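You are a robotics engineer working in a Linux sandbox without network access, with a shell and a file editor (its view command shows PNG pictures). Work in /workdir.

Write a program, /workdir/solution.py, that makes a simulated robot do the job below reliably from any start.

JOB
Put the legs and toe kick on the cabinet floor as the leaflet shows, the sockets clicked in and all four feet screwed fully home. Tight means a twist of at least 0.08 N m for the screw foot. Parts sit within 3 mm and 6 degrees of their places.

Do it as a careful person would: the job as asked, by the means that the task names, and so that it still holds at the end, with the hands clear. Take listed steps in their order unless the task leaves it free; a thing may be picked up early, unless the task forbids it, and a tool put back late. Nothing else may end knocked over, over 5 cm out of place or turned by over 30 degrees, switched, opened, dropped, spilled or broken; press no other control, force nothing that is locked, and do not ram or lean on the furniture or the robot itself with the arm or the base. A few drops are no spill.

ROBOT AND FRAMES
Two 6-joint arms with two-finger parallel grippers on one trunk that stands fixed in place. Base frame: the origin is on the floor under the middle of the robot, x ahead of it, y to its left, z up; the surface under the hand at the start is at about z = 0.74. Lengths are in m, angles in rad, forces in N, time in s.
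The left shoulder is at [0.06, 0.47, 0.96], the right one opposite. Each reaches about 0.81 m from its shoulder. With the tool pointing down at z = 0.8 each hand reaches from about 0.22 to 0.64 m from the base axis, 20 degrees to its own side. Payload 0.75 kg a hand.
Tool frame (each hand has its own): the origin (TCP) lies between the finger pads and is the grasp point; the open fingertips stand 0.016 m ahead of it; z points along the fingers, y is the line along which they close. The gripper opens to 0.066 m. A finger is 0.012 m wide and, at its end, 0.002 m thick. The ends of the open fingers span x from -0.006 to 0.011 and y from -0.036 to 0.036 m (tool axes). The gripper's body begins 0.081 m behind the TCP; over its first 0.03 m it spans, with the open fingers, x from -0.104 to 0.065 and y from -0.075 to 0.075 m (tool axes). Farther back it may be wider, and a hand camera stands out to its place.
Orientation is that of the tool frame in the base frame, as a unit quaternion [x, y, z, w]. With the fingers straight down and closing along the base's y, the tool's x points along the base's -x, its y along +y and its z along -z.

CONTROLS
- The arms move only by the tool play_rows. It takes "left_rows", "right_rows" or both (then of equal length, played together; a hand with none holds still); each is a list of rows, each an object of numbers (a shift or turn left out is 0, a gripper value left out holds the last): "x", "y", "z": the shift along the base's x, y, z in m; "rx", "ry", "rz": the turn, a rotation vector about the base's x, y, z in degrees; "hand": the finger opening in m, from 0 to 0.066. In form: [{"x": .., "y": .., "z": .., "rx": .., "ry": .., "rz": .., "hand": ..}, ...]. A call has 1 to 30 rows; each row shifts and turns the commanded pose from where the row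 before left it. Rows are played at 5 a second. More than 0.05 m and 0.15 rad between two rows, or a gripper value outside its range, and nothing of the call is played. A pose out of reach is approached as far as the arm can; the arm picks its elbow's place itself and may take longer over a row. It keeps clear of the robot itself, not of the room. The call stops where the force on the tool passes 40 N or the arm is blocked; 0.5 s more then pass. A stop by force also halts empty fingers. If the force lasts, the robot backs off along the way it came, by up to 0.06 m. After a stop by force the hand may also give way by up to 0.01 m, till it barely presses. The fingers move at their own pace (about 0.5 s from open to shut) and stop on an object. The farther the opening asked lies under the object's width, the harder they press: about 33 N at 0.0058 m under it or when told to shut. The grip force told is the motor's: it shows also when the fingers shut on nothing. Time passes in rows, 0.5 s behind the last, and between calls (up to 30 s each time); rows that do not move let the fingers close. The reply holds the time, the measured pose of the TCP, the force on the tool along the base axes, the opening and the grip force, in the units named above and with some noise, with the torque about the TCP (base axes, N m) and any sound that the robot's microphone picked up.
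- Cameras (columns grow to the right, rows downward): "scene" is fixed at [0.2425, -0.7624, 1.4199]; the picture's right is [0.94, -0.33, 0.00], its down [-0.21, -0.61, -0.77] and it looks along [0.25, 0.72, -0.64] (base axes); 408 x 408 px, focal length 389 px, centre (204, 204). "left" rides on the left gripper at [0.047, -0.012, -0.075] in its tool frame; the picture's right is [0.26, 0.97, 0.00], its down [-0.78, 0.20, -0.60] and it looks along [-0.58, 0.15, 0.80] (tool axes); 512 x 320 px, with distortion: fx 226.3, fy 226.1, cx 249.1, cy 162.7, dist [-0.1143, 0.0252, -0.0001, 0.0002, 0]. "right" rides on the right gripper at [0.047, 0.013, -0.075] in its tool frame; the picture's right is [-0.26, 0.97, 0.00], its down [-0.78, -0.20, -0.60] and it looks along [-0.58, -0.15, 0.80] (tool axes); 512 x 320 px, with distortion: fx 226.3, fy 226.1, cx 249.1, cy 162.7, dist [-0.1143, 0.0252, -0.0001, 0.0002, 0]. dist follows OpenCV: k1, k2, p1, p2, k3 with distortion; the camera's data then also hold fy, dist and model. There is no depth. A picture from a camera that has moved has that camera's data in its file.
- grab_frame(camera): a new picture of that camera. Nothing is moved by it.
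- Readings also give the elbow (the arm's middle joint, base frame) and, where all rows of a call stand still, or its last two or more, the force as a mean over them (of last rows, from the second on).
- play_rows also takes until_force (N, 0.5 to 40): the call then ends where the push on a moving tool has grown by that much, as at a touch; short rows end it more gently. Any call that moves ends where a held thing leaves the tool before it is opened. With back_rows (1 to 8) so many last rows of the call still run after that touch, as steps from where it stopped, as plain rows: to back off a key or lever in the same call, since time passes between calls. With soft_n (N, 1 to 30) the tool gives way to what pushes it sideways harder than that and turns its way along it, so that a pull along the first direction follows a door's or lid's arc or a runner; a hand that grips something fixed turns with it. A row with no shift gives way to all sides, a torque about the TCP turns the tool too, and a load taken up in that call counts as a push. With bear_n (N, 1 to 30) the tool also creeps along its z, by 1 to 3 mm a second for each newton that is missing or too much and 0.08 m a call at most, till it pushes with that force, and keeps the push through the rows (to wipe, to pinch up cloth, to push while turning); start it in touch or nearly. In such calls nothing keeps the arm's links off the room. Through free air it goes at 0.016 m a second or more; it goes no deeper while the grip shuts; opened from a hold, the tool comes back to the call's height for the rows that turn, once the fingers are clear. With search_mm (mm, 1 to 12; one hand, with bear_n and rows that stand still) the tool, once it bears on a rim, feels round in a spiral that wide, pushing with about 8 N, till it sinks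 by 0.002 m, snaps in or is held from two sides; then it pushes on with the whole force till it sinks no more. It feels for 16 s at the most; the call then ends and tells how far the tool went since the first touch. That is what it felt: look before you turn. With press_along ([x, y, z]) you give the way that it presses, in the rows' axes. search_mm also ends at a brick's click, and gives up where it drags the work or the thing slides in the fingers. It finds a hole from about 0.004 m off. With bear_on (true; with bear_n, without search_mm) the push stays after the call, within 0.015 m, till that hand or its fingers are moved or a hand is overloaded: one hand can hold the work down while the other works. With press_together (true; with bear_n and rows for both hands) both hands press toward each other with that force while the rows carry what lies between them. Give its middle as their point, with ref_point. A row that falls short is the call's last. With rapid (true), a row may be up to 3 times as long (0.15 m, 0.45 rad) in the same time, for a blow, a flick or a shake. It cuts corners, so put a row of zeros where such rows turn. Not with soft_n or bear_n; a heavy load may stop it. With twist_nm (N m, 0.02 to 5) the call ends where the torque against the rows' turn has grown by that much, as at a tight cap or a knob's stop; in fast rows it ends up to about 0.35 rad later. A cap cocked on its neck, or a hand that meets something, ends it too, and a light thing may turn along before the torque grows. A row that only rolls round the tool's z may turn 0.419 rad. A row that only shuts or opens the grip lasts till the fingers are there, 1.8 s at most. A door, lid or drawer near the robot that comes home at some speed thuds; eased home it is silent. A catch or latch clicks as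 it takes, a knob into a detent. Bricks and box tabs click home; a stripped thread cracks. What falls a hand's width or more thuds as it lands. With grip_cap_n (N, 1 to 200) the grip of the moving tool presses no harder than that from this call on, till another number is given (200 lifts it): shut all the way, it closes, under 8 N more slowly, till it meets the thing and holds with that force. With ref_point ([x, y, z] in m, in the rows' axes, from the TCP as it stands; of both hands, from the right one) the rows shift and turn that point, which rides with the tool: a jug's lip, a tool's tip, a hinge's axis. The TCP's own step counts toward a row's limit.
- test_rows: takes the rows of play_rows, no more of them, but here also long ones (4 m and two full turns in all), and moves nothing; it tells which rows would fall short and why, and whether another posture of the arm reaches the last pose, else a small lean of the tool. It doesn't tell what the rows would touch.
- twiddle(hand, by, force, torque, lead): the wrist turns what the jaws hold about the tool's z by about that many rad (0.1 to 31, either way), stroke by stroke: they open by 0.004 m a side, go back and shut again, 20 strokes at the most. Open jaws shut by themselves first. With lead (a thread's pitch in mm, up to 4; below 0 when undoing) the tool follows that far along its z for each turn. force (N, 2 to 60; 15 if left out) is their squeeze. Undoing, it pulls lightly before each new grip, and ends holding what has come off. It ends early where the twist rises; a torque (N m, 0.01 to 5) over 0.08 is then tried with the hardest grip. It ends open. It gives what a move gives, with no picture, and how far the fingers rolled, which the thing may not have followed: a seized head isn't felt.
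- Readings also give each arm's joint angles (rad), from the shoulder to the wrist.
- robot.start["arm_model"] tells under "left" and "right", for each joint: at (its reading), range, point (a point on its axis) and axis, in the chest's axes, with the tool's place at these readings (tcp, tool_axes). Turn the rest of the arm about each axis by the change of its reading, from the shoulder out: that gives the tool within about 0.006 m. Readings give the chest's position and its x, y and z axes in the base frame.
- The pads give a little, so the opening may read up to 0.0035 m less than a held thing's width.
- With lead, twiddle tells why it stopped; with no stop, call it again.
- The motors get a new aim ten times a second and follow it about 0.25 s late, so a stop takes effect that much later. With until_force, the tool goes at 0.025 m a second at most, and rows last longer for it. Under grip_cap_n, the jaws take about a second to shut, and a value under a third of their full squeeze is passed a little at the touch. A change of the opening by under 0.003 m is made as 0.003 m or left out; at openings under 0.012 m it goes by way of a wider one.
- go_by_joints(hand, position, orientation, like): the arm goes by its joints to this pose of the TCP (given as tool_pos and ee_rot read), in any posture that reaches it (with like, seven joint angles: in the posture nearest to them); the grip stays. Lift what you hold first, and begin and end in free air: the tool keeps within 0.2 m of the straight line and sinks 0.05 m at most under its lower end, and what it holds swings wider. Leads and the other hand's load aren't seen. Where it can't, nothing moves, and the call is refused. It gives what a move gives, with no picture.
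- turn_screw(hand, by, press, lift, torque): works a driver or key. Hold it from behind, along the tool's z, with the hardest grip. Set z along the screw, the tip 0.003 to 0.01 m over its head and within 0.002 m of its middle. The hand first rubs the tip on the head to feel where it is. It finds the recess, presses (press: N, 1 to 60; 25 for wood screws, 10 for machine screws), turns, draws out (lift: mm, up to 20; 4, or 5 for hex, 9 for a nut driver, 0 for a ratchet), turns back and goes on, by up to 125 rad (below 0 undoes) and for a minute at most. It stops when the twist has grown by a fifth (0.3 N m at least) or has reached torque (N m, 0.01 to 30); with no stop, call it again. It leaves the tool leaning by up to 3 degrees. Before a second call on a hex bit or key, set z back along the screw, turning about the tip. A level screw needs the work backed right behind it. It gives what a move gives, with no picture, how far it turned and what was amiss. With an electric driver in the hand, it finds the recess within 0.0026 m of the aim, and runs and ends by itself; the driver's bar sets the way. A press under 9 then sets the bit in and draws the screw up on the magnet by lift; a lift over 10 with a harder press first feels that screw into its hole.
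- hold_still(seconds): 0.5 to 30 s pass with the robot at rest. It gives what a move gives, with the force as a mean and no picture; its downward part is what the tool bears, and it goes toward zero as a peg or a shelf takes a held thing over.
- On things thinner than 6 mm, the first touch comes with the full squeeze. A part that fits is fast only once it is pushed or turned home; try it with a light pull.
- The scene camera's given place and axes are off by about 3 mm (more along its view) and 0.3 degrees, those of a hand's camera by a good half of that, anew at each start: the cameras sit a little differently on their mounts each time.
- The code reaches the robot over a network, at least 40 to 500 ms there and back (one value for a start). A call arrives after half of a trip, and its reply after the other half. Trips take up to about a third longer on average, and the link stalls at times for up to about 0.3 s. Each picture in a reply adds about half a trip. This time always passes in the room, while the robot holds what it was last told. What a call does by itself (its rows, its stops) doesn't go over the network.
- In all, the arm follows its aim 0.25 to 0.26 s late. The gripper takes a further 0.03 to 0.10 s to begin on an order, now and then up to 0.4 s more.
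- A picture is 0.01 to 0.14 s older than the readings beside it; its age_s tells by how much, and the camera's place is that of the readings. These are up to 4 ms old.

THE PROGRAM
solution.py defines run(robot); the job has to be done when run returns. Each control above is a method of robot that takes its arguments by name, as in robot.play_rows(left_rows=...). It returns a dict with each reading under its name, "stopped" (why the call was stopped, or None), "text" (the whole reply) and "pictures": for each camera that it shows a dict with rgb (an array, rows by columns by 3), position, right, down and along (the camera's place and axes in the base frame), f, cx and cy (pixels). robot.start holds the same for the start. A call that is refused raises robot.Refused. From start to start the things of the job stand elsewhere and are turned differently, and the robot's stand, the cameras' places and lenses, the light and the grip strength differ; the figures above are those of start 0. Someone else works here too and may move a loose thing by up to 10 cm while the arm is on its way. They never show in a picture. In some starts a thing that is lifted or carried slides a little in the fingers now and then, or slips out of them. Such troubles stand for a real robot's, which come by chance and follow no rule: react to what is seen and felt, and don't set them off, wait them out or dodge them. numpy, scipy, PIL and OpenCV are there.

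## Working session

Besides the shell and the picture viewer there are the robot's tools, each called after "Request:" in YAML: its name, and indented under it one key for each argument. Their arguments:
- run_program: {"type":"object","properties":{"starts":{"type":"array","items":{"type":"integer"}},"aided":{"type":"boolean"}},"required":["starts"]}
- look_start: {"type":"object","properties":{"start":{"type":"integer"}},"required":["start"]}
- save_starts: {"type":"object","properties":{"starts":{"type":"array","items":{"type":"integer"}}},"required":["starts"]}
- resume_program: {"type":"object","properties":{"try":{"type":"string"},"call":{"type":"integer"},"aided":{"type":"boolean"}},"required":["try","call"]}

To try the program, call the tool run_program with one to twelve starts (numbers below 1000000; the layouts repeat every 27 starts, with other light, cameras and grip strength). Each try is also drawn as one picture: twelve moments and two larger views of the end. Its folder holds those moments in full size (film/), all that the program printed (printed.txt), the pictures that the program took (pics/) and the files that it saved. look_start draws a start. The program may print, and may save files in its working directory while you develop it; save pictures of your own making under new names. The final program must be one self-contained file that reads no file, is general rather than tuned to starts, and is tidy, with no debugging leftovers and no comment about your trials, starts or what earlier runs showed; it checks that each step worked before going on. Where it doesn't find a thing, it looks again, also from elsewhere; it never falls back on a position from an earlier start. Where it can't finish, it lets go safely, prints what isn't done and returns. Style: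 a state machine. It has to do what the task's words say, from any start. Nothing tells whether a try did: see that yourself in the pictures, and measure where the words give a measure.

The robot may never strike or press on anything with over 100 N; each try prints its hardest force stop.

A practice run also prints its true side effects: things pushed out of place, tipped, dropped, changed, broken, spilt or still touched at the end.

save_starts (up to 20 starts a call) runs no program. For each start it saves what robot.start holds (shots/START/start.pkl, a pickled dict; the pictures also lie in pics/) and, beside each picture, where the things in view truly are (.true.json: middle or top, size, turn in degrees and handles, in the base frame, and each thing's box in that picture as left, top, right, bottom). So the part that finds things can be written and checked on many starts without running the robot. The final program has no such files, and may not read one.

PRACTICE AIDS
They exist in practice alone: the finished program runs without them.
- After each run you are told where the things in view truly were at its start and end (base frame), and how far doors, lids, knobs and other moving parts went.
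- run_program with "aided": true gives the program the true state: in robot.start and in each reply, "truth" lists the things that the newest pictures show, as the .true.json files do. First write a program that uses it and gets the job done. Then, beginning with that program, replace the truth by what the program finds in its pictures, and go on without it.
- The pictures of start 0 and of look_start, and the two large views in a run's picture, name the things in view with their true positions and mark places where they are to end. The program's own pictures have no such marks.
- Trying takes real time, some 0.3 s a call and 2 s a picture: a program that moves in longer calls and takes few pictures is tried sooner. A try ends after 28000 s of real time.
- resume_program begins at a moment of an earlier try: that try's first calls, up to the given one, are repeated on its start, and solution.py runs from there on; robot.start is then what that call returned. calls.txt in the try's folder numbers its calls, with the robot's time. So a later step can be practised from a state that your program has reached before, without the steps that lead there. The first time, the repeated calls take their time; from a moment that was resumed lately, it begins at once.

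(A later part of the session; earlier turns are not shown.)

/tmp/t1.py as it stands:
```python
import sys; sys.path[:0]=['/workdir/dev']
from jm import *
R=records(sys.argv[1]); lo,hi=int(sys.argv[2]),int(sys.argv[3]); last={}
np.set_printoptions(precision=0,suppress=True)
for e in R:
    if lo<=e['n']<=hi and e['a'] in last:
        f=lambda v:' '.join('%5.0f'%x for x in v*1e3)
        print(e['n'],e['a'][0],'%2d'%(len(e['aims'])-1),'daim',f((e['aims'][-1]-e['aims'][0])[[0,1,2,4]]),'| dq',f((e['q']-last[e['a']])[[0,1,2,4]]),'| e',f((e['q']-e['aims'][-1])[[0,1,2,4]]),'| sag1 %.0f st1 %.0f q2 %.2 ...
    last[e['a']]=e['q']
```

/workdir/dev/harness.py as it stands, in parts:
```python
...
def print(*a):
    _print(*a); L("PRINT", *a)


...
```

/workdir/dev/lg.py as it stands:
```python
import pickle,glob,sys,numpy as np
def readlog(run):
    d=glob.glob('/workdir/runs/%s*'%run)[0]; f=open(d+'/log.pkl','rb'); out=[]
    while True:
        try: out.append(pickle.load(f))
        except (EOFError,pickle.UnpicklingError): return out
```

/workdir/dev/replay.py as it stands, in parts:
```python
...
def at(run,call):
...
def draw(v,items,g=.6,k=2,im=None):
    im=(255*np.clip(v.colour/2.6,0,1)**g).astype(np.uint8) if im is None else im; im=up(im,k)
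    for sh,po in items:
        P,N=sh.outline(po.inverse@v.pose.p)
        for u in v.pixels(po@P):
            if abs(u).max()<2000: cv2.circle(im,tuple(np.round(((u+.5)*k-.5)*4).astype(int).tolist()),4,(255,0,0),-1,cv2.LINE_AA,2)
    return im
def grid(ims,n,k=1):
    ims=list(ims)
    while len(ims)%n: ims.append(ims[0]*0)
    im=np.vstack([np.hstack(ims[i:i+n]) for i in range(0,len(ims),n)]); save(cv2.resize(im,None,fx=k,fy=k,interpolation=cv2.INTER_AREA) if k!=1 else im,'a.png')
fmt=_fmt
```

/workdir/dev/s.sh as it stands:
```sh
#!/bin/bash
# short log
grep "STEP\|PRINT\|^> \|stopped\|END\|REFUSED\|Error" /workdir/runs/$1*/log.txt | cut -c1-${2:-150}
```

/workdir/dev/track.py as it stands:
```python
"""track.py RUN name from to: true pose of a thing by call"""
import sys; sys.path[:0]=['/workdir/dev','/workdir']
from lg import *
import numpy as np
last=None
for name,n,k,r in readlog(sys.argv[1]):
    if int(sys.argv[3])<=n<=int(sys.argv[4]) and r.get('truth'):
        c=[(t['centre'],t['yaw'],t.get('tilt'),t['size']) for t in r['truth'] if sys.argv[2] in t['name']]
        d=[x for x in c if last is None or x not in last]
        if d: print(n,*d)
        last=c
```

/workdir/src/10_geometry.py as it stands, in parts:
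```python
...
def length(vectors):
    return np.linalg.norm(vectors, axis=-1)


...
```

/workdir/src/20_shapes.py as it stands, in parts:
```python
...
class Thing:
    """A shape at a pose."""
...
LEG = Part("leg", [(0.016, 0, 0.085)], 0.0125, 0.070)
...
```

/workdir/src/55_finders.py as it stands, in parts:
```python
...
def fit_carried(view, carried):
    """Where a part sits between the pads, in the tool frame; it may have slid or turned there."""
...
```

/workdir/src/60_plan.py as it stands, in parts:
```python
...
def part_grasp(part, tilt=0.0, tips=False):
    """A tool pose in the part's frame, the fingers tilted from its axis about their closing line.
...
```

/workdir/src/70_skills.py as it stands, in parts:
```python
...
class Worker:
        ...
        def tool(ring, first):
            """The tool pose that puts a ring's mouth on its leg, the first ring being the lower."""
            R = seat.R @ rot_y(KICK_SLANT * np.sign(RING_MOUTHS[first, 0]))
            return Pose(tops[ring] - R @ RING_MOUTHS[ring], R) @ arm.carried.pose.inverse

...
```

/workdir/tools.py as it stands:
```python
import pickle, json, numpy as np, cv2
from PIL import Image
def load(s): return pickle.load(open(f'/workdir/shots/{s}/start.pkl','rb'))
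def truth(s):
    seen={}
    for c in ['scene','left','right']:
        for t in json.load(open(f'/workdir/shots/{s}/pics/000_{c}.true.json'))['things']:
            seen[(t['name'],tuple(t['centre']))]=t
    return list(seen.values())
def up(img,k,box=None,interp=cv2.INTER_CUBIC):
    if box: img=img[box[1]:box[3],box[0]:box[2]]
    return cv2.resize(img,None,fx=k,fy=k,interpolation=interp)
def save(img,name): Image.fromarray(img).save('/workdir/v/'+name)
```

```bash
cd /workdir; dev/s.sh 037_start24 | tail -42; dev/s.sh 037_start4 | grep -B4 -A3 "PRINT\|stopped"; dev/s.sh 037_start15 | grep -B2 -A1 "PRINT\|stopped"
```

```text
> pick L socket@<[556.3 365.7 739.5] y0.0 l0.0> <[556.3 365.7 779.5] y105.0 l0.0> #191
> insert L 2 #198
STEP SOCKETS call 213 t516 cpu13
> lead_floor L 0 <[-110.  -50.   48.] y-150.0 l0.0> [6] #213
STEP SOCKETS call 224 t536 cpu14
> pick L socket@<[382.2 416.9 739.9] y0.0 l0.0> <[382.2 416.9 779.9] y165.0 l0.0> #224
> set_down L <[310. -20. 798.] y120.0 l0.0> <[310. -20. 758.] y0.0 l0.0> #230
STEP SOCKETS call 239 t565 cpu14
> pick R socket@<[310. -20. 758.] y0.0 l0.0> <[310. -20. 798.] y-120.0 l0.0> #239
> insert R 3 #247
STEP LEGS call 262 t609 cpu15
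> pick L leg@<[536.7 285.  739.6] y0.0 l0.0> <[536.7 285.  809.6] y150.0 l0.0> #262
> insert L 2 #270
STEP LEGS call 287 t656 cpu15
> pick R leg@<[ 497.  -336.1  739.7] y0.0 l0.0> <[ 497.  -336.1  809.7] y-165.0 l0.0> #287
> insert R 3 #297
STEP LEGS call 314 t705 cpu16
> pick R leg@<[ 593.  -348.1  739.6] y0.0 l0.0> <[ 593.  -348.1  809.6] y-165.0 l0.0> #314
> insert R 1 #321
PRINT LEGS: the leg does not go in
STEP RECOVER call 393 t810 cpu17
> set_down R <[ 593.2 -348.1  807.1] y-165.0 l0.0> <[ 593.2 -348.1  737.1] y0.0 l0.0> #396
> take_stock #403
STEP LEGS call 431 t910 cpu19
> pick R leg@<[ 601.5 -352.2  739.5] y0.0 l0.0> <[ 601.5 -352.2  809.5] y-165.0 l0.0> #431
> insert R 1 #444
STEP LEGS call 462 t963 cpu19
PRINT LEGS: no leg can be reached
STEP RECOVER call 462 t963 cpu20
> take_stock #466
STEP LEGS call 494 t1050 cpu21
PRINT LEGS: no leg can be reached
STEP RECOVER call 494 t1050 cpu21
> take_stock #496
STEP LEGS call 525 t1138 cpu23
PRINT LEGS: no leg can be reached
STEP RECOVER call 525 t1138 cpu23
> take_stock #527
STEP LEGS call 556 t1227 cpu25
PRINT LEGS: no leg can be reached
STEP RECOVER call 556 t1227 cpu25
END call 556 t1227 cpu25
> pick R socket@<[340. -50. 758.] y0.0 l0.0> <[340. -50. 798.] y-120.0 l0.0> #117
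> insert R 0 #125
STEP SOCKETS call 139 t373 cpu10
> lead_floor L 2 <[-110.   80.   48.] y135.0 l0.0> [41] #139
  #146 t399 l 30  p [328.7 123.9 783.8] F [ 6.3 -5.9  3.8] M [  6.  45. -38.] o39.8 stopped in row 30 (left hand): the force on the tool passed its li
STEP SOCKETS call 150 t404 cpu12
> pick L socket@<[368.5 319.  739.6] y0.0 l0.0> <[368.5 319.  779.6] y150.0 l0.0> #150
> set_down L <[340. -10. 798.] y120.0 l0.0> <[340. -10. 758.] y0.0 l0.0> #157
--
> set_down R <[370. -80. 828.] y-135.0 l25.0> <[370. -80. 758.] y0.0 l0.0> #333
STEP LEGS call 341 t796 cpu17
> pick R leg@<[370. -80. 758.] y0.0 l0.0> <[370. -80. 828.] y-135.0 l0.0> #341
> insert R 3 #347
PRINT LEGS: the leg does not go in
STEP RECOVER call 419 t913 cpu18
> set_down R <[369.4 -81.2 825.2] y-135.0 l0.0> <[369.4 -81.2 755.2] y0.0 l0.0> #422
> take_stock #429
--
> pick R foot@<[ 457.8 -287.3  741. ] y0.0 l0.0> <[ 457.8 -287.3  774. ] y-150.0 l0.0> #577
> insert R 3 #583
STEP FEET call 597 t1338 cpu25
> screw R 3 #597
    #641 t1429 r 20 {'bear_n': 17, 'twist_nm': 0.1} p [ 434.9 -128.1  864.1] F [2.3 2.7 0.7] M [-19.  12.   3.] o46.2 stopped in row 16 (right hand): 
    #643 t1433 r 15 {'bear_n': 21, 'twist_nm': 0.125} p [ 434.6 -128.5  863.8] F [4.2 4.9 3.4] M [-16.  -2.  -1.] o46.2 stopped in row 7 (right hand):
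STEP FEET call 650 t1452 cpu25
> pick R foot@<[ 280.2 -382.1  739.2] y0.0 l0.0> <[ 280.2 -382.1  772.2] y-165.0 l0.0> #650
> insert R 1 #660
STEP FEET call 672 t1492 cpu25
> screw R 1 #672
    #715 t1580 r 20 {'bear_n': 17, 'twist_nm': 0.1} p [ 304.8 -131.3  865.8] F [-1.3 -2.   1.5] M [ 27. -15. -11.] o46.6 stopped in row 19 (right hand
STEP FEET call 724 t1606 cpu26
> pick R foot@<[ 386.6 -419.4  738.4] y0.0 l0.0> <[ 386.6 -419.4  771.4] y180.0 l0.0> #724
> set_down R <[320. -10. 791.] y180.0 l0.0> <[320. -10. 758.] y0.0 l0.0> #730
--
> pick L foot@<[320. -10. 758.] y0.0 l0.0> <[320. -10. 791.] y180.0 l0.0> #739
> insert L 0 #752
STEP FEET call 766 t1690 cpu27
> screw L 0 #766
    #812 t1783 l 20 {'bear_n': 17, 'twist_nm': 0.1} p [300.   90.9 863.6] F [-1.8  3.8 -1.8] M [-39. -15.  -6.] o45.9 stopped in row 17 (left hand): t
STEP FEET call 821 t1806 cpu27
> pick R foot@<[ 590.1 -444.6  739.8] y0.0 l0.0> <[ 590.1 -444.6  772.8] y180.0 l0.0> #821
> set_down R <[330. -10. 791.] y165.0 l0.0> <[330. -10. 758.] y0.0 l0.0> #829
--
> pick L foot@<[330. -10. 758.] y0.0 l0.0> <[330. -10. 791.] y165.0 l0.0> #838
> insert L 2 #847
STEP FEET call 862 t1900 cpu28
> screw L 2 #862
    #905 t1987 l 20 {'bear_n': 17, 'twist_nm': 0.1} p [427.5  97.5 863.7] F [ 2.8 -3.1  1.4] M [19. 24. -3.] o46.2 stopped in row 16 (left hand): the 
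    #907 t1993 l 15 {'bear_n': 21, 'twist_nm': 0.125} p [427.5  97.3 863.7] F [ 1.7 -0.1  1.1] M [ 2. 19. -2.] o46.2 stopped in row 13 (left hand): th
STEP CHECK call 913 t2002 cpu29
END call 915 t2010 cpu29
> pick L socket@<[506.4 251.7 739.1] y0.0 l0.0> <[506.4 251.7 779.1] y105.0 l0.0> #76
> insert L 0 #86
    #96 t276 l 4  p [438.7  63.  786.8] F [-9.4 10.3 -1.4] M [-30. -31.  -1.] o39.7 stopped in row 4 (left hand): the force on the tool passed its lim
STEP SOCKETS call 100 t281 cpu10
--
STEP SOCKETS call 138 t346 cpu10
> pick L socket@<[663.9 283.4 738.7] y0.0 l0.0> <[663.9 283.4 778.7] y165.0 l25.0> #138
PRINT SOCKETS: the socket is not where it was
STEP RECOVER call 142 t360 cpu10
--
> pick L socket@<[420. 100. 758.] y0.0 l0.0> <[420. 100. 798.] y135.0 l0.0> #277
> insert L 2 #283
    #296 t670 l 4  p [472.3  85.8 785.8] F [-10.5   9.7  -0.5] M [-17. -26.  -2.] o38.6 stopped in row 3 (left hand): the force on the tool passed its
STEP LEGS call 300 t675 cpu16
--
STEP FEET call 533 t1127 cpu23
> screw R 3 #533
    #591 t1224 r 20 {'bear_n': 21, 'twist_nm': 0.1} p [ 453. -140.  865.] F [1.  1.8 2.4] M [-17.  13.  -5.] o45.9 stopped in row 7 (right hand): the 
    #593 t1229 r 15 {'bear_n': 21, 'twist_nm': 0.125} p [ 453.2 -140.6  865.1] F [-0.6  0.1  1.6] M [-3. -5. -2.] o45.9 stopped in row 10 (right hand)
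STEP FEET call 599 t1238 cpu24
--
STEP FEET call 619 t1272 cpu24
> screw R 1 #619
    #672 t1364 r 20 {'bear_n': 21, 'twist_nm': 0.1} p [ 324.9 -130.   862.9] F [-4.7 -3.6 -0.7] M [19. -7. -6.] o45.9 stopped in row 8 (right hand): t
    #674 t1367 r 15 {'bear_n': 21, 'twist_nm': 0.125} p [ 324.6 -130.   862.8] F [-2.7 -0.1  1.1] M [ 17. -11.  -3.] o45.9 stopped in row 7 (right han
STEP FEET call 681 t1382 cpu24
--
STEP FEET call 732 t1481 cpu26
> screw L 0 #732
    #786 t1577 l 20 {'bear_n': 21, 'twist_nm': 0.1} p [339.3 107.8 866.4] F [-6.9  9.9 -3. ] M [-49. -21.   6.] o46.4 stopped in row 16 (left hand): t
    #788 t1584 l 15 {'bear_n': 21, 'twist_nm': 0.125} p [339.7 107.4 866. ] F [ 1.8 -0.6  3.3] M [22. 38. -7.] o46.4 stopped in row 14 (left hand): th
STEP FEET call 795 t1596 cpu26
--
STEP FEET call 835 t1681 cpu27
> screw L 2 #835
    #888 t1773 l 20 {'bear_n': 21, 'twist_nm': 0.1} p [467.8 103.  867.5] F [-3.3  4.5  0.4] M [-8. -7.  0.] o46.2 stopped in row 7 (left hand): the t
    #890 t1777 l 15 {'bear_n': 21, 'twist_nm': 0.125} p [466.7 103.6 867.5] F [-7.2  6.2 -1.9] M [-17. -30.  -2.] o46.2 stopped in row 8 (left hand): 
STEP CHECK call 898 t1799 cpu27
```

```bash
cd /workdir; awk '/insert R 1 #321/{f=1} f' runs/037_start24/log.txt | head -48 | cut -c1-130; python /tmp/t1.py 037_start24 322 341
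```

```text
> insert R 1 #321
  #322 t725 r 23  p [ 340.9 -115.1  876. ] F [10.3 13.  -3.8] M [-15.   3.   1.] o30.2 
  =fit_carried#323 <[ 3.3  2.6 64. ] y-164.6 l3.0>
  =fit_floor#323 <[378.2   7.  739.7] y-82.7 l0.0> share 0.99 n 105
  #324 t726 r 4  p [ 341.  -111.1  864.9] F [12.  14.5 -3.6] M [-25.  30.  -3.] o30.2 
    #325 t728 r 3  p [ 341.  -113.   862.1] F [2.7 5.4 4.8] M [-32.  22.  -7.] o30.2 
  =settle#325 0.7
    #326 t729 r 4  p [ 342.2 -113.1  858.1] F [1.5 1.3 5.1] M [-26.  30.  -1.] o30.2 
    #327 t730 r 4  p [ 339.4 -111.   854.6] F [2.4 2.8 5.8] M [-34.  22.  -4.] o30.2 
    #328 t732 r 4  p [ 339.8 -111.8  851.9] F [ 3.8  6.1 14.3] M [-27.  32.  -2.] o30.2 
    #329 t733 r 4  p [ 340.1 -111.9  851.9] F [-1.6  1.5 19.8] M [-33.  49.   6.] o30.2 
  =lower#329 24.6
  > push_home R <[ 343.3 -107.9  826.7] y-112.1 l3.0> 24.6 #329
    = False
  #330 t734 r 4  p [ 340.3 -112.   851.8] F [ 0.2 -0.4 -0.5] M [-22.  28.  -3.] o30.2 
  #331 t736 r 5  p [ 339.9 -116.   859.5] F [-0.6  0.6 -9.6] M [ 23. -27.   9.] o30.2 
  =fit_carried#332 <[ 0.7  3.9 64.5] y-164.6 l3.1>
  =fit_floor#332 <[378.3   7.2 739.8] y-82.7 l0.0> share 0.99 n 101
  #333 t737 r 3  p [ 340.6 -113.1  864.5] F [ -6.5 -10.   -1.3] M [12.  2. -3.] o30.2 
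    #334 t738 r 3  p [ 342.7 -113.   864.4] F [0.4 1.8 5.2] M [-39.  18.  -2.] o30.2 
    #335 t740 r 3  p [ 342.  -113.6  863.1] F [-2.3 -3.4  2. ] M [ 41. -13.   0.] o30.2 
  =settle#335 1.1
    #336 t741 r 4  p [ 339.5 -112.6  858.6] F [ 0.2 -0.6  4.6] M [-29.  27.  -7.] o30.2 
    #337 t742 r 4  p [ 342.2 -113.2  853.3] F [-0.1  0.5  4.1] M [-35.  22.  -8.] o30.2 
    #338 t744 r 4  p [ 342.6 -112.5  852.5] F [ 3.2  3.8 13.7] M [-41.  31. -12.] o30.2 
  =lower#338 24.0
  > push_home R <[ 343.2 -108.6  827.4] y-112.4 l3.1> 24.0 #338
    = False
  #339 t745 r 4  p [ 343.2 -111.9  852.5] F [5.8 7.5 2.5] M [-25.  37.  -9.] o30.2 
  #340 t747 r 5  p [ 339.6 -115.6  866.3] F [ 1.2  2.3 -8.4] M [  9. -18.   2.] o30.2 
  =fit_carried#341 <[ 1.   4.8 63.4] y-164.6 l3.6>
  =fit_floor#341 <[378.5   7.3 739.7] y-82.7 l0.0> share 1.00 n 103
  #342 t748 r 3  p [ 342.6 -112.6  865.4] F [ -6.8 -10.7   3.5] M [-29.  25.  -9.] o30.2 
    #343 t749 r 3  p [ 342.1 -111.1  862.7] F [1.7 2.5 5. ] M [-36.  13.   0.] o30.2 
    #344 t750 r 3  p [ 341.9 -111.9  861.3] F [-2.2 -2.6  2.1] M [ 26. -30.   7.] o30.2 
  =settle#344 0.6
    #345 t752 r 4  p [ 342.1 -111.7  855.6] F [1.4 1.9 5.6] M [-34.  20.   0.] o30.2 
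    #346 t753 r 4  p [ 342.2 -111.1  852.7] F [ 3.4  3.5 12.1] M [-21.  25.  -9.] o30.2 
    #347 t754 r 4  p [ 342.4 -110.9  852.7] F [ 5.   6.2 17.5] M [-29.  33. -13.] o30.2 
  =lower#347 25.1
  > push_home R <[ 344.1 -107.2  826.3] y-112.4 l3.6> 25.1 #347
    = False
  #348 t756 r 4  p [ 342.1 -110.6  852.6] F [4.1 7.9 4.1] M [-35.  38.  -8.] o30.2 
  #349 t757 r 5  p [ 341.  -114.9  860.6] F [-1.1 -1.1 -8. ] M [ 15. -22.   1.] o30.2 
  =fit_carried#350 <[-0.1  5.8 62.9] y-164.6 l4.4>
  =fit_floor#350 <[378.4   7.4 739.7] y-82.7 l0.0> share 1.00 n 101
  #351 t759 r 3  p [ 343.9 -112.6  865.9] F [-7.2 -9.1  0.4] M [ 8. 10. -1.] o30.2 
    #352 t760 r 3  p [ 342.9 -110.8  862.3] F [ 0.7 -1.9  3.6] M [ 20. -23.   3.] o30.2 
322 r 23 daim   690  -371   506  -131 | dq   682  -382   500  -134 | e    -6    42    11   -10 | sag1 24 st1 18 q2 1.54 z 876.0 F [10.3, 13.0, -3.8]
324 r  4 daim    11    -4    53   -95 | dq    14    -1    44   -87 | e    -3    44     1    -2 | sag1 24 st1 18 q2 1.58 z 864.9 F [12.0, 14.5, -3.6]
325 r  3 daim    -7    34     8   -10 | dq    -3    -1    12   -12 | e     1     9     5    -4 | sag1 24 st1 18 q2 1.59 z 862.1 F [2.7, 5.4, 4.8]
326 r  4 daim     0     8     5   -13 | dq    -0     8     2   -10 | e     0     9     2    -1 | sag1 24 st1 18 q2 1.59 z 858.1 F [1.5, 1.3, 5.1]
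327 r  4 daim     7     7     8   -14 | dq     8     2    10   -18 | e     1     4     4    -5 | sag1 24 st1 18 q2 1.60 z 854.6 F [2.4, 2.8, 5.8]
328 r  4 daim   -10     7     7   -12 | dq    -5     3     5    -8 | e     6    -0     2    -1 | sag1 24 st1 18 q2 1.61 z 851.9 F [3.8, 6.1, 14.3]
329 r  4 daim    -3     8     5   -11 | dq    -1    -1     2    -4 | e     8   -10    -1     7 | sag1 24 st1 18 q2 1.61 z 851.9 F [-1.6, 1.5, 19.8]
330 r  4 daim     8   -34    -7     7 | dq     1    -0     1    -1 | e     1    24     7    -1 | sag1 24 st1 18 q2 1.61 z 851.8 F [0.2, -0.4, -0.5]
331 r  5 daim    -7   -24   -33    63 | dq    -7    -5   -21    56 | e     2    43    19    -9 | sag1 24 st1 18 q2 1.59 z 859.5 F [-0.6, 0.6, -9.6]
333 r  3 daim    20    33   -21    23 | dq    18     1   -18    19 | e    -0    11    22   -12 | sag1 24 st1 18 q2 1.57 z 864.5 F [-6.5, -10.0, -1.3]
334 r  3 daim    -7     3    14   -13 | dq    -5    -1     1    -9 | e     2     7    10    -8 | sag1 24 st1 18 q2 1.57 z 864.4 F [0.4, 1.8, 5.2]
335 r  3 daim     0     3     5    -2 | dq    -1     2     1     2 | e     0     7     6    -5 | sag1 24 st1 18 q2 1.57 z 863.1 F [-2.3, -3.4, 2.0]
336 r  4 daim     7     7     7   -12 | dq     6     9     2    -4 | e    -1     9     1     3 | sag1 24 st1 18 q2 1.57 z 858.6 F [0.2, -0.6, 4.6]
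337 r  4 daim    -9     9     3   -13 | dq    -5    10     2   -15 | e     3    10    -0     2 | sag1 24 st1 18 q2 1.58 z 853.3 F [-0.1, 0.5, 4.1]
338 r  4 daim     7     6     9   -14 | dq     2     1     2    -7 | e    -2     5    -7     9 | sag1 24 st1 18 q2 1.58 z 852.5 F [3.2, 3.8, 13.7]
339 r  4 daim    -2   -19   -13     9 | dq     0     0    -0    -4 | e     0    24     6    -4 | sag1 24 st1 18 q2 1.58 z 852.5 F [5.8, 7.5, 2.5]
340 r  5 daim     0   -44   -19    59 | dq     0   -23   -11    57 | e     1    44    13    -6 | sag1 24 st1 18 q2 1.57 z 866.3 F [1.2, 2.3, -8.4]
```

```bash
cd /workdir; cat > /tmp/t3.py <<'EOF'
exec(open('/workdir/dev/replay.py').read())
ims=[]
for run,n,p in (('037_start24',323,None),('037_start24',350,None),('037_start24',299,None),('037_start4',349,None)):
    job,v=at(run,n)
    T=v.truth; legs=[t for t in T if 'cabinet leg' in t['name'] and t['centre'][2]>0.81]
    socks=[t['centre'] for t in T if 'socket' in t['name']]
    print(n,v.n,[(t['centre'],t.get('tilt'),t['size']) for t in legs],[s for s in socks if legs and length(np.array(s[:2])-legs[0]['centre'][:2])<.03],'tool',fmt(v.tool))
    c=Thing(LEG,part_grasp(LEG).inverse); f=fit_carried(v,c); print('  fit',fmt(f),fmt(v.tool@f))
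    ims.append(draw(v,[(LEG,v.tool@f)],k=3)[200:900,400:1150])
grid(ims,2,.8)
EOF
python /tmp/t3.py; awk '/insert R 3 #347/{f=1} f' runs/037_start4/log.txt | head -80 | grep "fit_carried\|lower"| cut -c1-130; grep "fit_carried" runs/037_start24/log.txt | cut -c1-100
```

```text
323 323 [([0.336, -0.11, 0.854], 1, [0.032, 0.032, 0.085])] [[0.335, -0.108, 0.768]] tool <[ 343.3 -111.2  874.9] y-112.1 l0.1>
  fit <[ 3.4  2.6 63.8] y179.9 l3.0> <[ 339.8 -113.4  811.1] y68.0 l2.9>
350 350 [([0.336, -0.11, 0.838], 2, [0.032, 0.032, 0.085])] [[0.335, -0.108, 0.768]] tool <[ 343.1 -111.   859.4] y-112.4 l3.1>
  fit <[-0.3  2.5 65.2] y180.0 l2.0> <[ 343.6 -112.1  794.2] y67.6 l1.8>
299 291 [] [] tool <[ 495.9 -334.5  866.1] y-165.1 l0.3>
  =fit_carried#350 <[ 3.3  3.4 65.7] y-135.3 l3.2>
  =lower#357 24.4
  =fit_carried#360 <[ 6.   0.7 64.2] y-135.2 l2.9>
  =lower#365 26.0
  =fit_carried#368 <[10.6 -0.7 62.2] y-135.1 l4.9>
  =lower#374 27.5
  =fit_carried#377 <[14.1 -1.5 60. ] y-135.0 l6.3>
  =lower#382 27.1
  =fit_carried#385 <[17.8 -1.6 57.5] y-134.9 l7.4>
  =lower#391 29.9
  =fit_carried#394 <[22.2 -2.7 54.7] y-134.8 l9.2>
  =lower#398 31.7
  =fit_carried#127 <[ 0.6 -0.5 38.2] y150.0 l1.2>
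  =fit_carried#149 <[-1.4 -0.7 37.9] y149.6 l3.9>
  =fit_carried#165 <[-1.8 -0.3 37.3] y-119.9 l1.1>
  =fit_carried#200 <[ 0.3 -0.6 38.9] y104.8 l1.2>
  =fit_carried#233 <[-0.2 -0.4 41.1] y164.8 l2.4>
  =fit_carried#250 <[-1.4 -0.3 36.7] y-120.1 l1.7>
  =fit_carried#273 <[ 1.2 -0.6 65.7] y150.1 l0.1>
  =fit_carried#300 <[ 1.1  1.3 68. ] y-165.3 l1.3>
  =fit_carried#323 <[ 3.3  2.6 64. ] y-164.6 l3.0>
  =fit_carried#332 <[ 0.7  3.9 64.5] y-164.6 l3.1>
  =fit_carried#341 <[ 1.   4.8 63.4] y-164.6 l3.6>
  =fit_carried#350 <[-0.1  5.8 62.9] y-164.6 l4.4>
  =fit_carried#359 <[ 0.8  7.2 62. ] y-164.6 l5.2>
  =fit_carried#368 <[ 0.1  6.6 62.5] y-164.6 l5.0>
  =fit_carried#377 <[ 0.8  7.6 62.2] y-164.6 l5.5>
  =fit_carried#385 <[10.   9.3 64.6] y-164.5 l9.3>
  =fit_carried#398 <[ 3.6  6.4 63.4] y-164.6 l5.2>
  =fit_carried#446 <[ 1.1  0.1 69. ] y-165.0 l0.4>Traceback (most recent call last):
  File "/tmp/t3.py", line 8, in <module>
    c=Thing(LEG,part_grasp(LEG).inverse); f=fit_carried(v,c); print('  fit',fmt(f),fmt(v.tool@f))
                                                                                       ~~~~~~^~
  File "src", line 82, in __matmul__
ValueError: matmul: Input operand 0 does not have enough dimensions (has 0, gufunc core with signature (n?,k),(k,m?)->(n?,m?) requires 1)
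```

View /workdir/v/a.png

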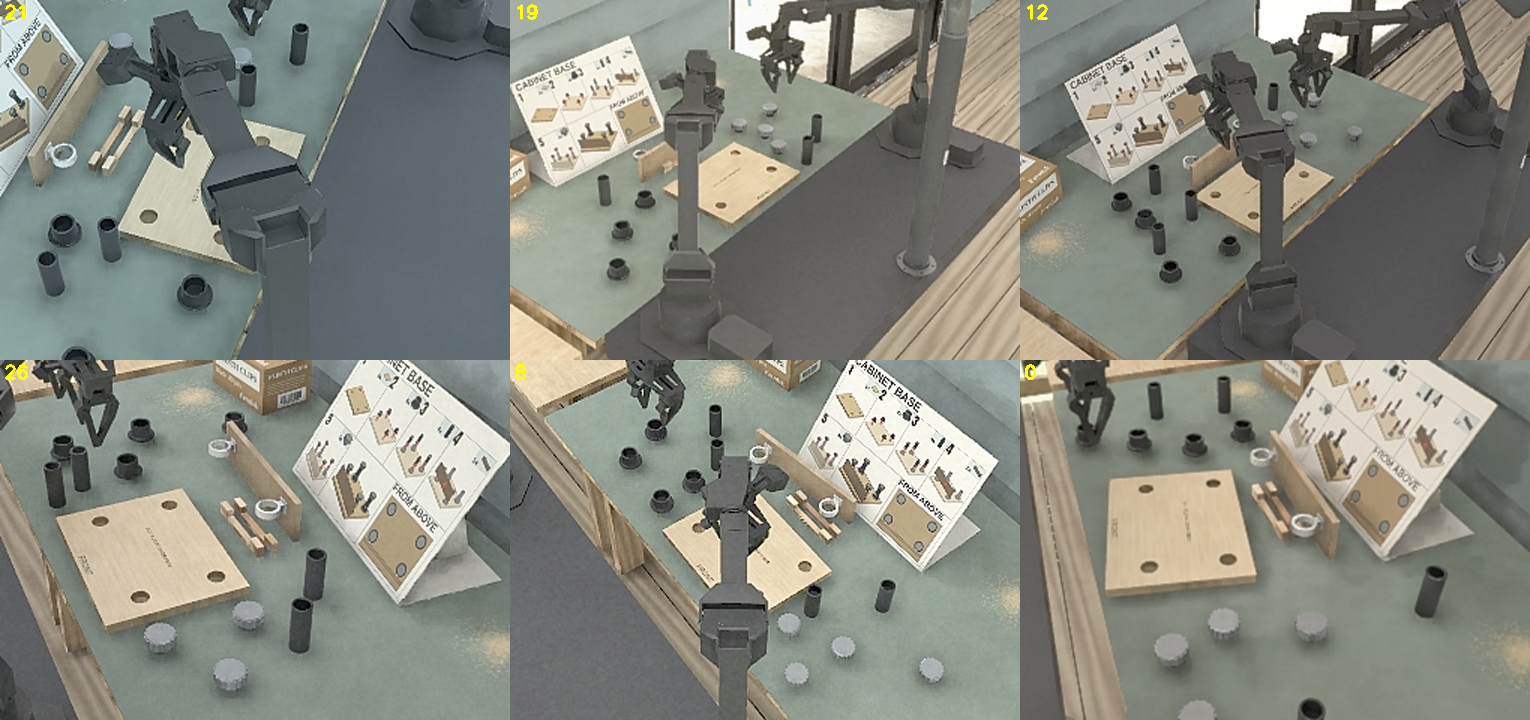

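```bash
cd /workdir; sed -i "s/('037_start24',299,None)/('037_start24',300,None)/; s/('037_start4',349,None)/('037_start4',350,None)/" /tmp/t3.py; python /tmp/t3.py
```

```text
323 323 [([0.336, -0.11, 0.854], 1, [0.032, 0.032, 0.085])] [[0.335, -0.108, 0.768]] tool <[ 343.3 -111.2  874.9] y-112.1 l0.1>
  fit <[ 3.4  2.6 63.8] y179.9 l3.0> <[ 339.8 -113.4  811.1] y68.0 l2.9>
350 350 [([0.336, -0.11, 0.838], 2, [0.032, 0.032, 0.085])] [[0.335, -0.108, 0.768]] tool <[ 343.1 -111.   859.4] y-112.4 l3.1>
  fit <[-0.3  2.5 65.2] y180.0 l2.0> <[ 343.6 -112.1  794.2] y67.6 l1.8>
300 300 [([0.464, -0.097, 0.857], 1, [0.032, 0.032, 0.085])] [[0.462, -0.093, 0.768]] tool <[471.6 -97.2 881.3] y-52.9 l0.8>
  fit <[ 1.   1.2 68. ] y180.0 l1.3> <[472.1 -99.2 813.3] y127.1 l1.7>
350 350 [([0.438, -0.123, 0.859], 1, [0.032, 0.032, 0.085])] [[0.434, -0.123, 0.768]] tool <[ 436.3 -126.2  882.5] y-58.1 l1.6>
  fit <[-3.1 -1.6 68. ] y180.0 l1.5> <[ 437.9 -123.2  814.5] y122.0 l1.8>
```

View /workdir/v/a.png

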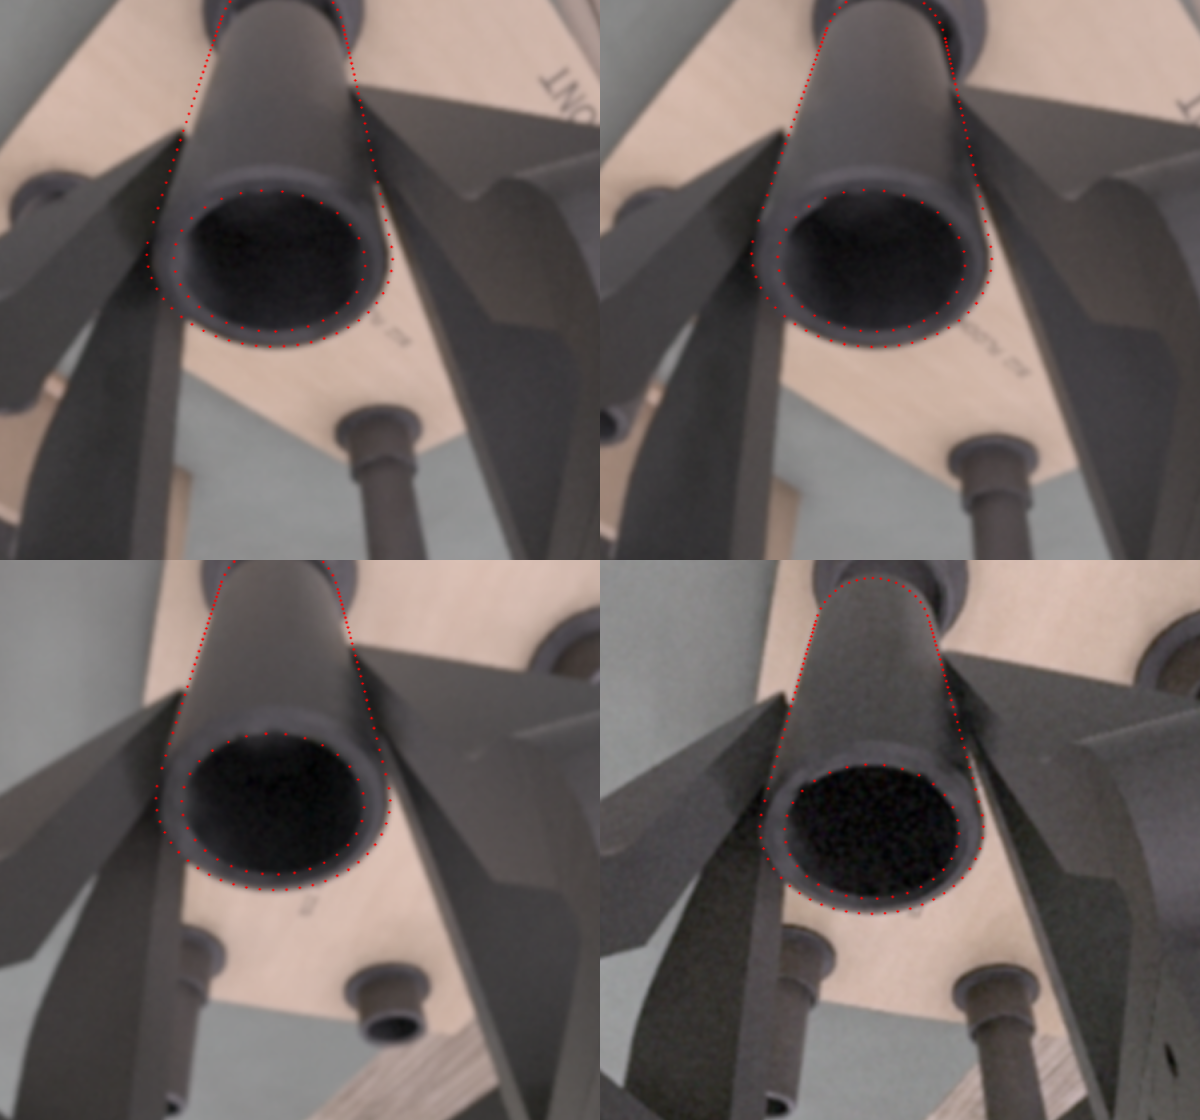

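```bash
cd /workdir; awk '/lead_floor L 2/{f=1} f' runs/037_start4/log.txt | head -24 | cut -c1-150; grep -n -B22 "missed the socket" runs/037_start24/log.txt | cut -c1-130; python dev/track.py 037_start4 "cabinet floor" 139 150
```

```text
> lead_floor L 2 <[-110.   80.   48.] y135.0 l0.0> [41] #139
  #140 t380 r 25  p [ 300.3 -415.4 1021.3] F [13.6  3.8  2.8] M [ -5. -45.  -3.] o66.0 
  #141 t387 l 30  p [298.1  17.7 844.1] F [ 0.  -2.3  6.6] M [50. 10.  3.] o65.6 
  =fit_floor#142 <[410.4 -59.2 740.2] y3.4 l0.2> share 0.92 n 158
  > approach L <[295.8  14.  788.3] y138.4 l0.2> #142
    #143 t389 l 4  p [297.1  21.3 798.4] F [ 1.3 -2.1  4.9] M [31. 29.  9.] o65.6 
    #144 t391 l 5  p [296.9  19.4 785.5] F [-5.4  9.3  4.5] M [45. 11. -7.] o65.6 
    =settle#144 0.9
  #145 t392 l 4  p [297.   18.6 785.3] F [-2.3  5.1  7.8] M [43.  7. -5.] o38.8 
  #146 t399 l 30  p [328.7 123.9 783.8] F [ 6.3 -5.9  3.8] M [  6.  45. -38.] o39.8 stopped in row 30 (left hand): the force on the tool passed its li
  #147 t400 l 4  p [328.3 123.6 783.9] F [  4.   -5.  -10.2] M [ 23.  21. -16.] o39.4 
  #148 t402 l 4  p [329.  122.7 785.4] F [ 2.  -3.  -6.1] M [35. 27. -4.] o65.6 
  #149 t404 l 5  p [332.  122.1 839.4] F [-0.4 -0.1 -8.1] M [-23. -19.   4.] o65.6 
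  =fit_floor#150 <[295.3 -17.9 741. ] y-66.5 l4.0> share 0.10 n 29
  =fit_floor#150 <[309.2 -20.5 743.9] y-61.3 l4.9> share 0.11 n 26
  =fit_floor#150 <[319.5 -18.5 747.3] y-56.3 l5.7> share 0.13 n 28
  =fit_floor#150 <[323.9 -20.8 745.6] y-55.0 l4.3> share 0.14 n 30
  =fit_floor#150 <[327.  -19.9 746.8] y-53.2 l2.6> share 0.12 n 25
  =fit_floor#150 <[341.  -23.2 735.8] y-49.3 l3.4> share 0.13 n 26
  =fit_floor#150 <[361.7 -12.2 737.7] y-38.3 l6.8> share 0.36 n 74
  =fit_floor#150 <[383.4  -8.1 740.1] y-29.2 l0.0> share 0.80 n 187
  =fit_floor#150 <[383.4  -8.1 740.1] y-29.2 l0.0> share 0.80 n 186
  =fit_floor#150 <[383.4  -8.1 740. ] y-29.2 l0.0> share 0.99 n 172
STEP SOCKETS call 150 t404 cpu12
73-    =fit_part#77 <[556.1 365.9 739.9] y0.0 l0.0> share 0.67 n 882
74-    =fit_part#77 <[ 497.  -336.4  740. ] y0.0 l0.0> share 0.81 n 1268
75-    =fit_part#77 <[ 593.3 -348.4  739.6] y0.0 l0.0> share 0.82 n 1483
76-    =fit_part#77 <[536.8 285.7 739.7] y0.0 l0.0> share 0.74 n 1395
77-    =fit_part#77 <[695.5  38.5 738.7] y0.0 l0.0> share 0.82 n 922
78-    =fit_part#77 <[ 566.9 -228.4  739.7] y0.0 l0.0> share 0.63 n 611
79-    =fit_part#77 <[ 434.1 -229.4  739.8] y0.0 l0.0> share 0.68 n 554
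80-    =fit_part#77 <[ 471.7 -445.1  739.7] y0.0 l0.0> share 0.58 n 290
81-    =fit_part#77 <[ 345.  -358.4  740. ] y0.0 l0.0> share 0.56 n 228
82-    = True
83-STEP SOCKETS call 77 t238 cpu9
84-> pick L socket@<[364.4 215.8 739.2] y0.0 l0.0> <[364.4 215.8 779.2] y135.0 l0.0> #77
85-  #78 t248 l 30  p [360.5 221.4 866.8] F [ 1.5 -3.   6.1] M [32. 25. -1.] o66.0 
86-  #79 t250 l 6  p [360.2 221.5 836.7] F [ 1.9 -2.4  6.9] M [32. 31. -4.] o66.0 
87-  =fit_part#80 <[364.6 215.6 739.6] y0.0 l0.0> share 0.77 n 69
88-  > approach L <[364.6 215.6 779.6] y135.0 l0.0> #80
89-    #81 t252 l 4  p [360.8 222.2 792.9] F [ 3.  -3.7  6.3] M [20. 34. 12.] o66.0 
90-    #82 t253 l 5  p [358.6 222.5 777.7] F [ 3.7 -2.6  6. ] M [27. 34. -3.] o66.0 
91-      #83 t254 l 3  p [358.6 221.4 777.5] F [-2.1  3.3 -6.3] M [-1. 13.  7.] o66.0 
92-      #84 t255 l 3  p [360.1 223.2 777.8] F [-2.3  2.3 -8.3] M [-23. -37.  -7.] o66.0 
93-    =settle#84 1.5
94-  #85 t257 l 4  p [360.4 223.3 778.3] F [ 1.6 -1.2 -7.6] M [  1. -13.  -6.] o0.0 
95:PRINT SOCKETS: the left hand missed the socket
139 ([0.411, -0.057, 0.749], 4.0, 0, [0.304, 0.24, 0.018])
145 ([0.411, -0.058, 0.749], 4.0, 0, [0.304, 0.24, 0.018])
146 ([0.384, -0.005, 0.749], -29.0, 0, [0.304, 0.24, 0.018])
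147 ([0.384, -0.006, 0.749], -29.0, 0, [0.304, 0.24, 0.018])
```

```bash
cd /workdir; python dev/track.py 037_start4 "socket" 139 150 | cut -c1-250; grep -A16 "> lead_floor" runs/037_start4/log.txt | grep "lead_floor\| l [123][0-9] \| r [123][0-9] " | cut -c1-130 | tail -12;  python dev/track.py 037_start4 "cabinet floor" 150 260
```

```text
139 ([0.304, -0.114, 0.768], 10.0, 0, [0.056, 0.056, 0.041]) ([0.368, 0.321, 0.76], -92.0, 0, [0.056, 0.056, 0.041]) ([0.296, 0.016, 0.768], 149.0, 0, [0.056, 0.056, 0.041])
145 ([0.304, -0.115, 0.768], 10.0, 0, [0.056, 0.056, 0.041]) ([0.296, 0.014, 0.768], 149.0, 0, [0.056, 0.056, 0.041])
146 ([0.263, 0.004, 0.768], -23.0, 0, [0.056, 0.056, 0.041]) ([0.327, 0.118, 0.768], 116.0, 0, [0.056, 0.056, 0.041])
147 ([0.327, 0.117, 0.768], 116.0, 0, [0.056, 0.056, 0.041])
> lead_floor L 2 <[-110.   80.   48.] y135.0 l0.0> [41] #139
  #140 t380 r 25  p [ 300.3 -415.4 1021.3] F [13.6  3.8  2.8] M [ -5. -45.  -3.] o66.0 
  #141 t387 l 30  p [298.1  17.7 844.1] F [ 0.  -2.3  6.6] M [50. 10.  3.] o65.6 
  #146 t399 l 30  p [328.7 123.9 783.8] F [ 6.3 -5.9  3.8] M [  6.  45. -38.] o39.8 stopped in row 30 (left hand): the force on th
> lead_floor L 2 <[-110.   80.   48.] y150.0 l0.0> [26] #192
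  #193 t495 r 30  p [ 311.8 -406.  1017.3] F [13.4  4.6  4.2] M [-6. -4.  3.] o66.0 
  #195 t503 l 25  p [324.4 117.6 845.3] F [ 1.5 -2.4  6.1] M [41. 16. -2.] o66.0 
  #200 t514 l 29  p [430.3  97.  787.7] F [-16.2  16.1   2.2] M [-35. -35.  31.] o39.4 
150 ([0.384, -0.006, 0.749], -29.0, 0, [0.304, 0.24, 0.018])
188 ([0.383, -0.006, 0.749], -29.0, 0, [0.304, 0.24, 0.018])
189 ([0.383, -0.006, 0.75], -29.0, 0, [0.304, 0.24, 0.018])
190 ([0.383, -0.006, 0.749], -29.0, 0, [0.304, 0.24, 0.018])
199 ([0.383, -0.007, 0.749], -29.0, 0, [0.304, 0.24, 0.018])
200 ([0.352, -0.02, 0.749], -88.0, 0, [0.304, 0.24, 0.018])
201 ([0.353, -0.02, 0.749], -88.0, 0, [0.304, 0.24, 0.018])
240 ([0.352, -0.02, 0.749], -88.0, 0, [0.304, 0.24, 0.018])
244 ([0.353, -0.02, 0.749], -88.0, 0, [0.304, 0.24, 0.018])
```

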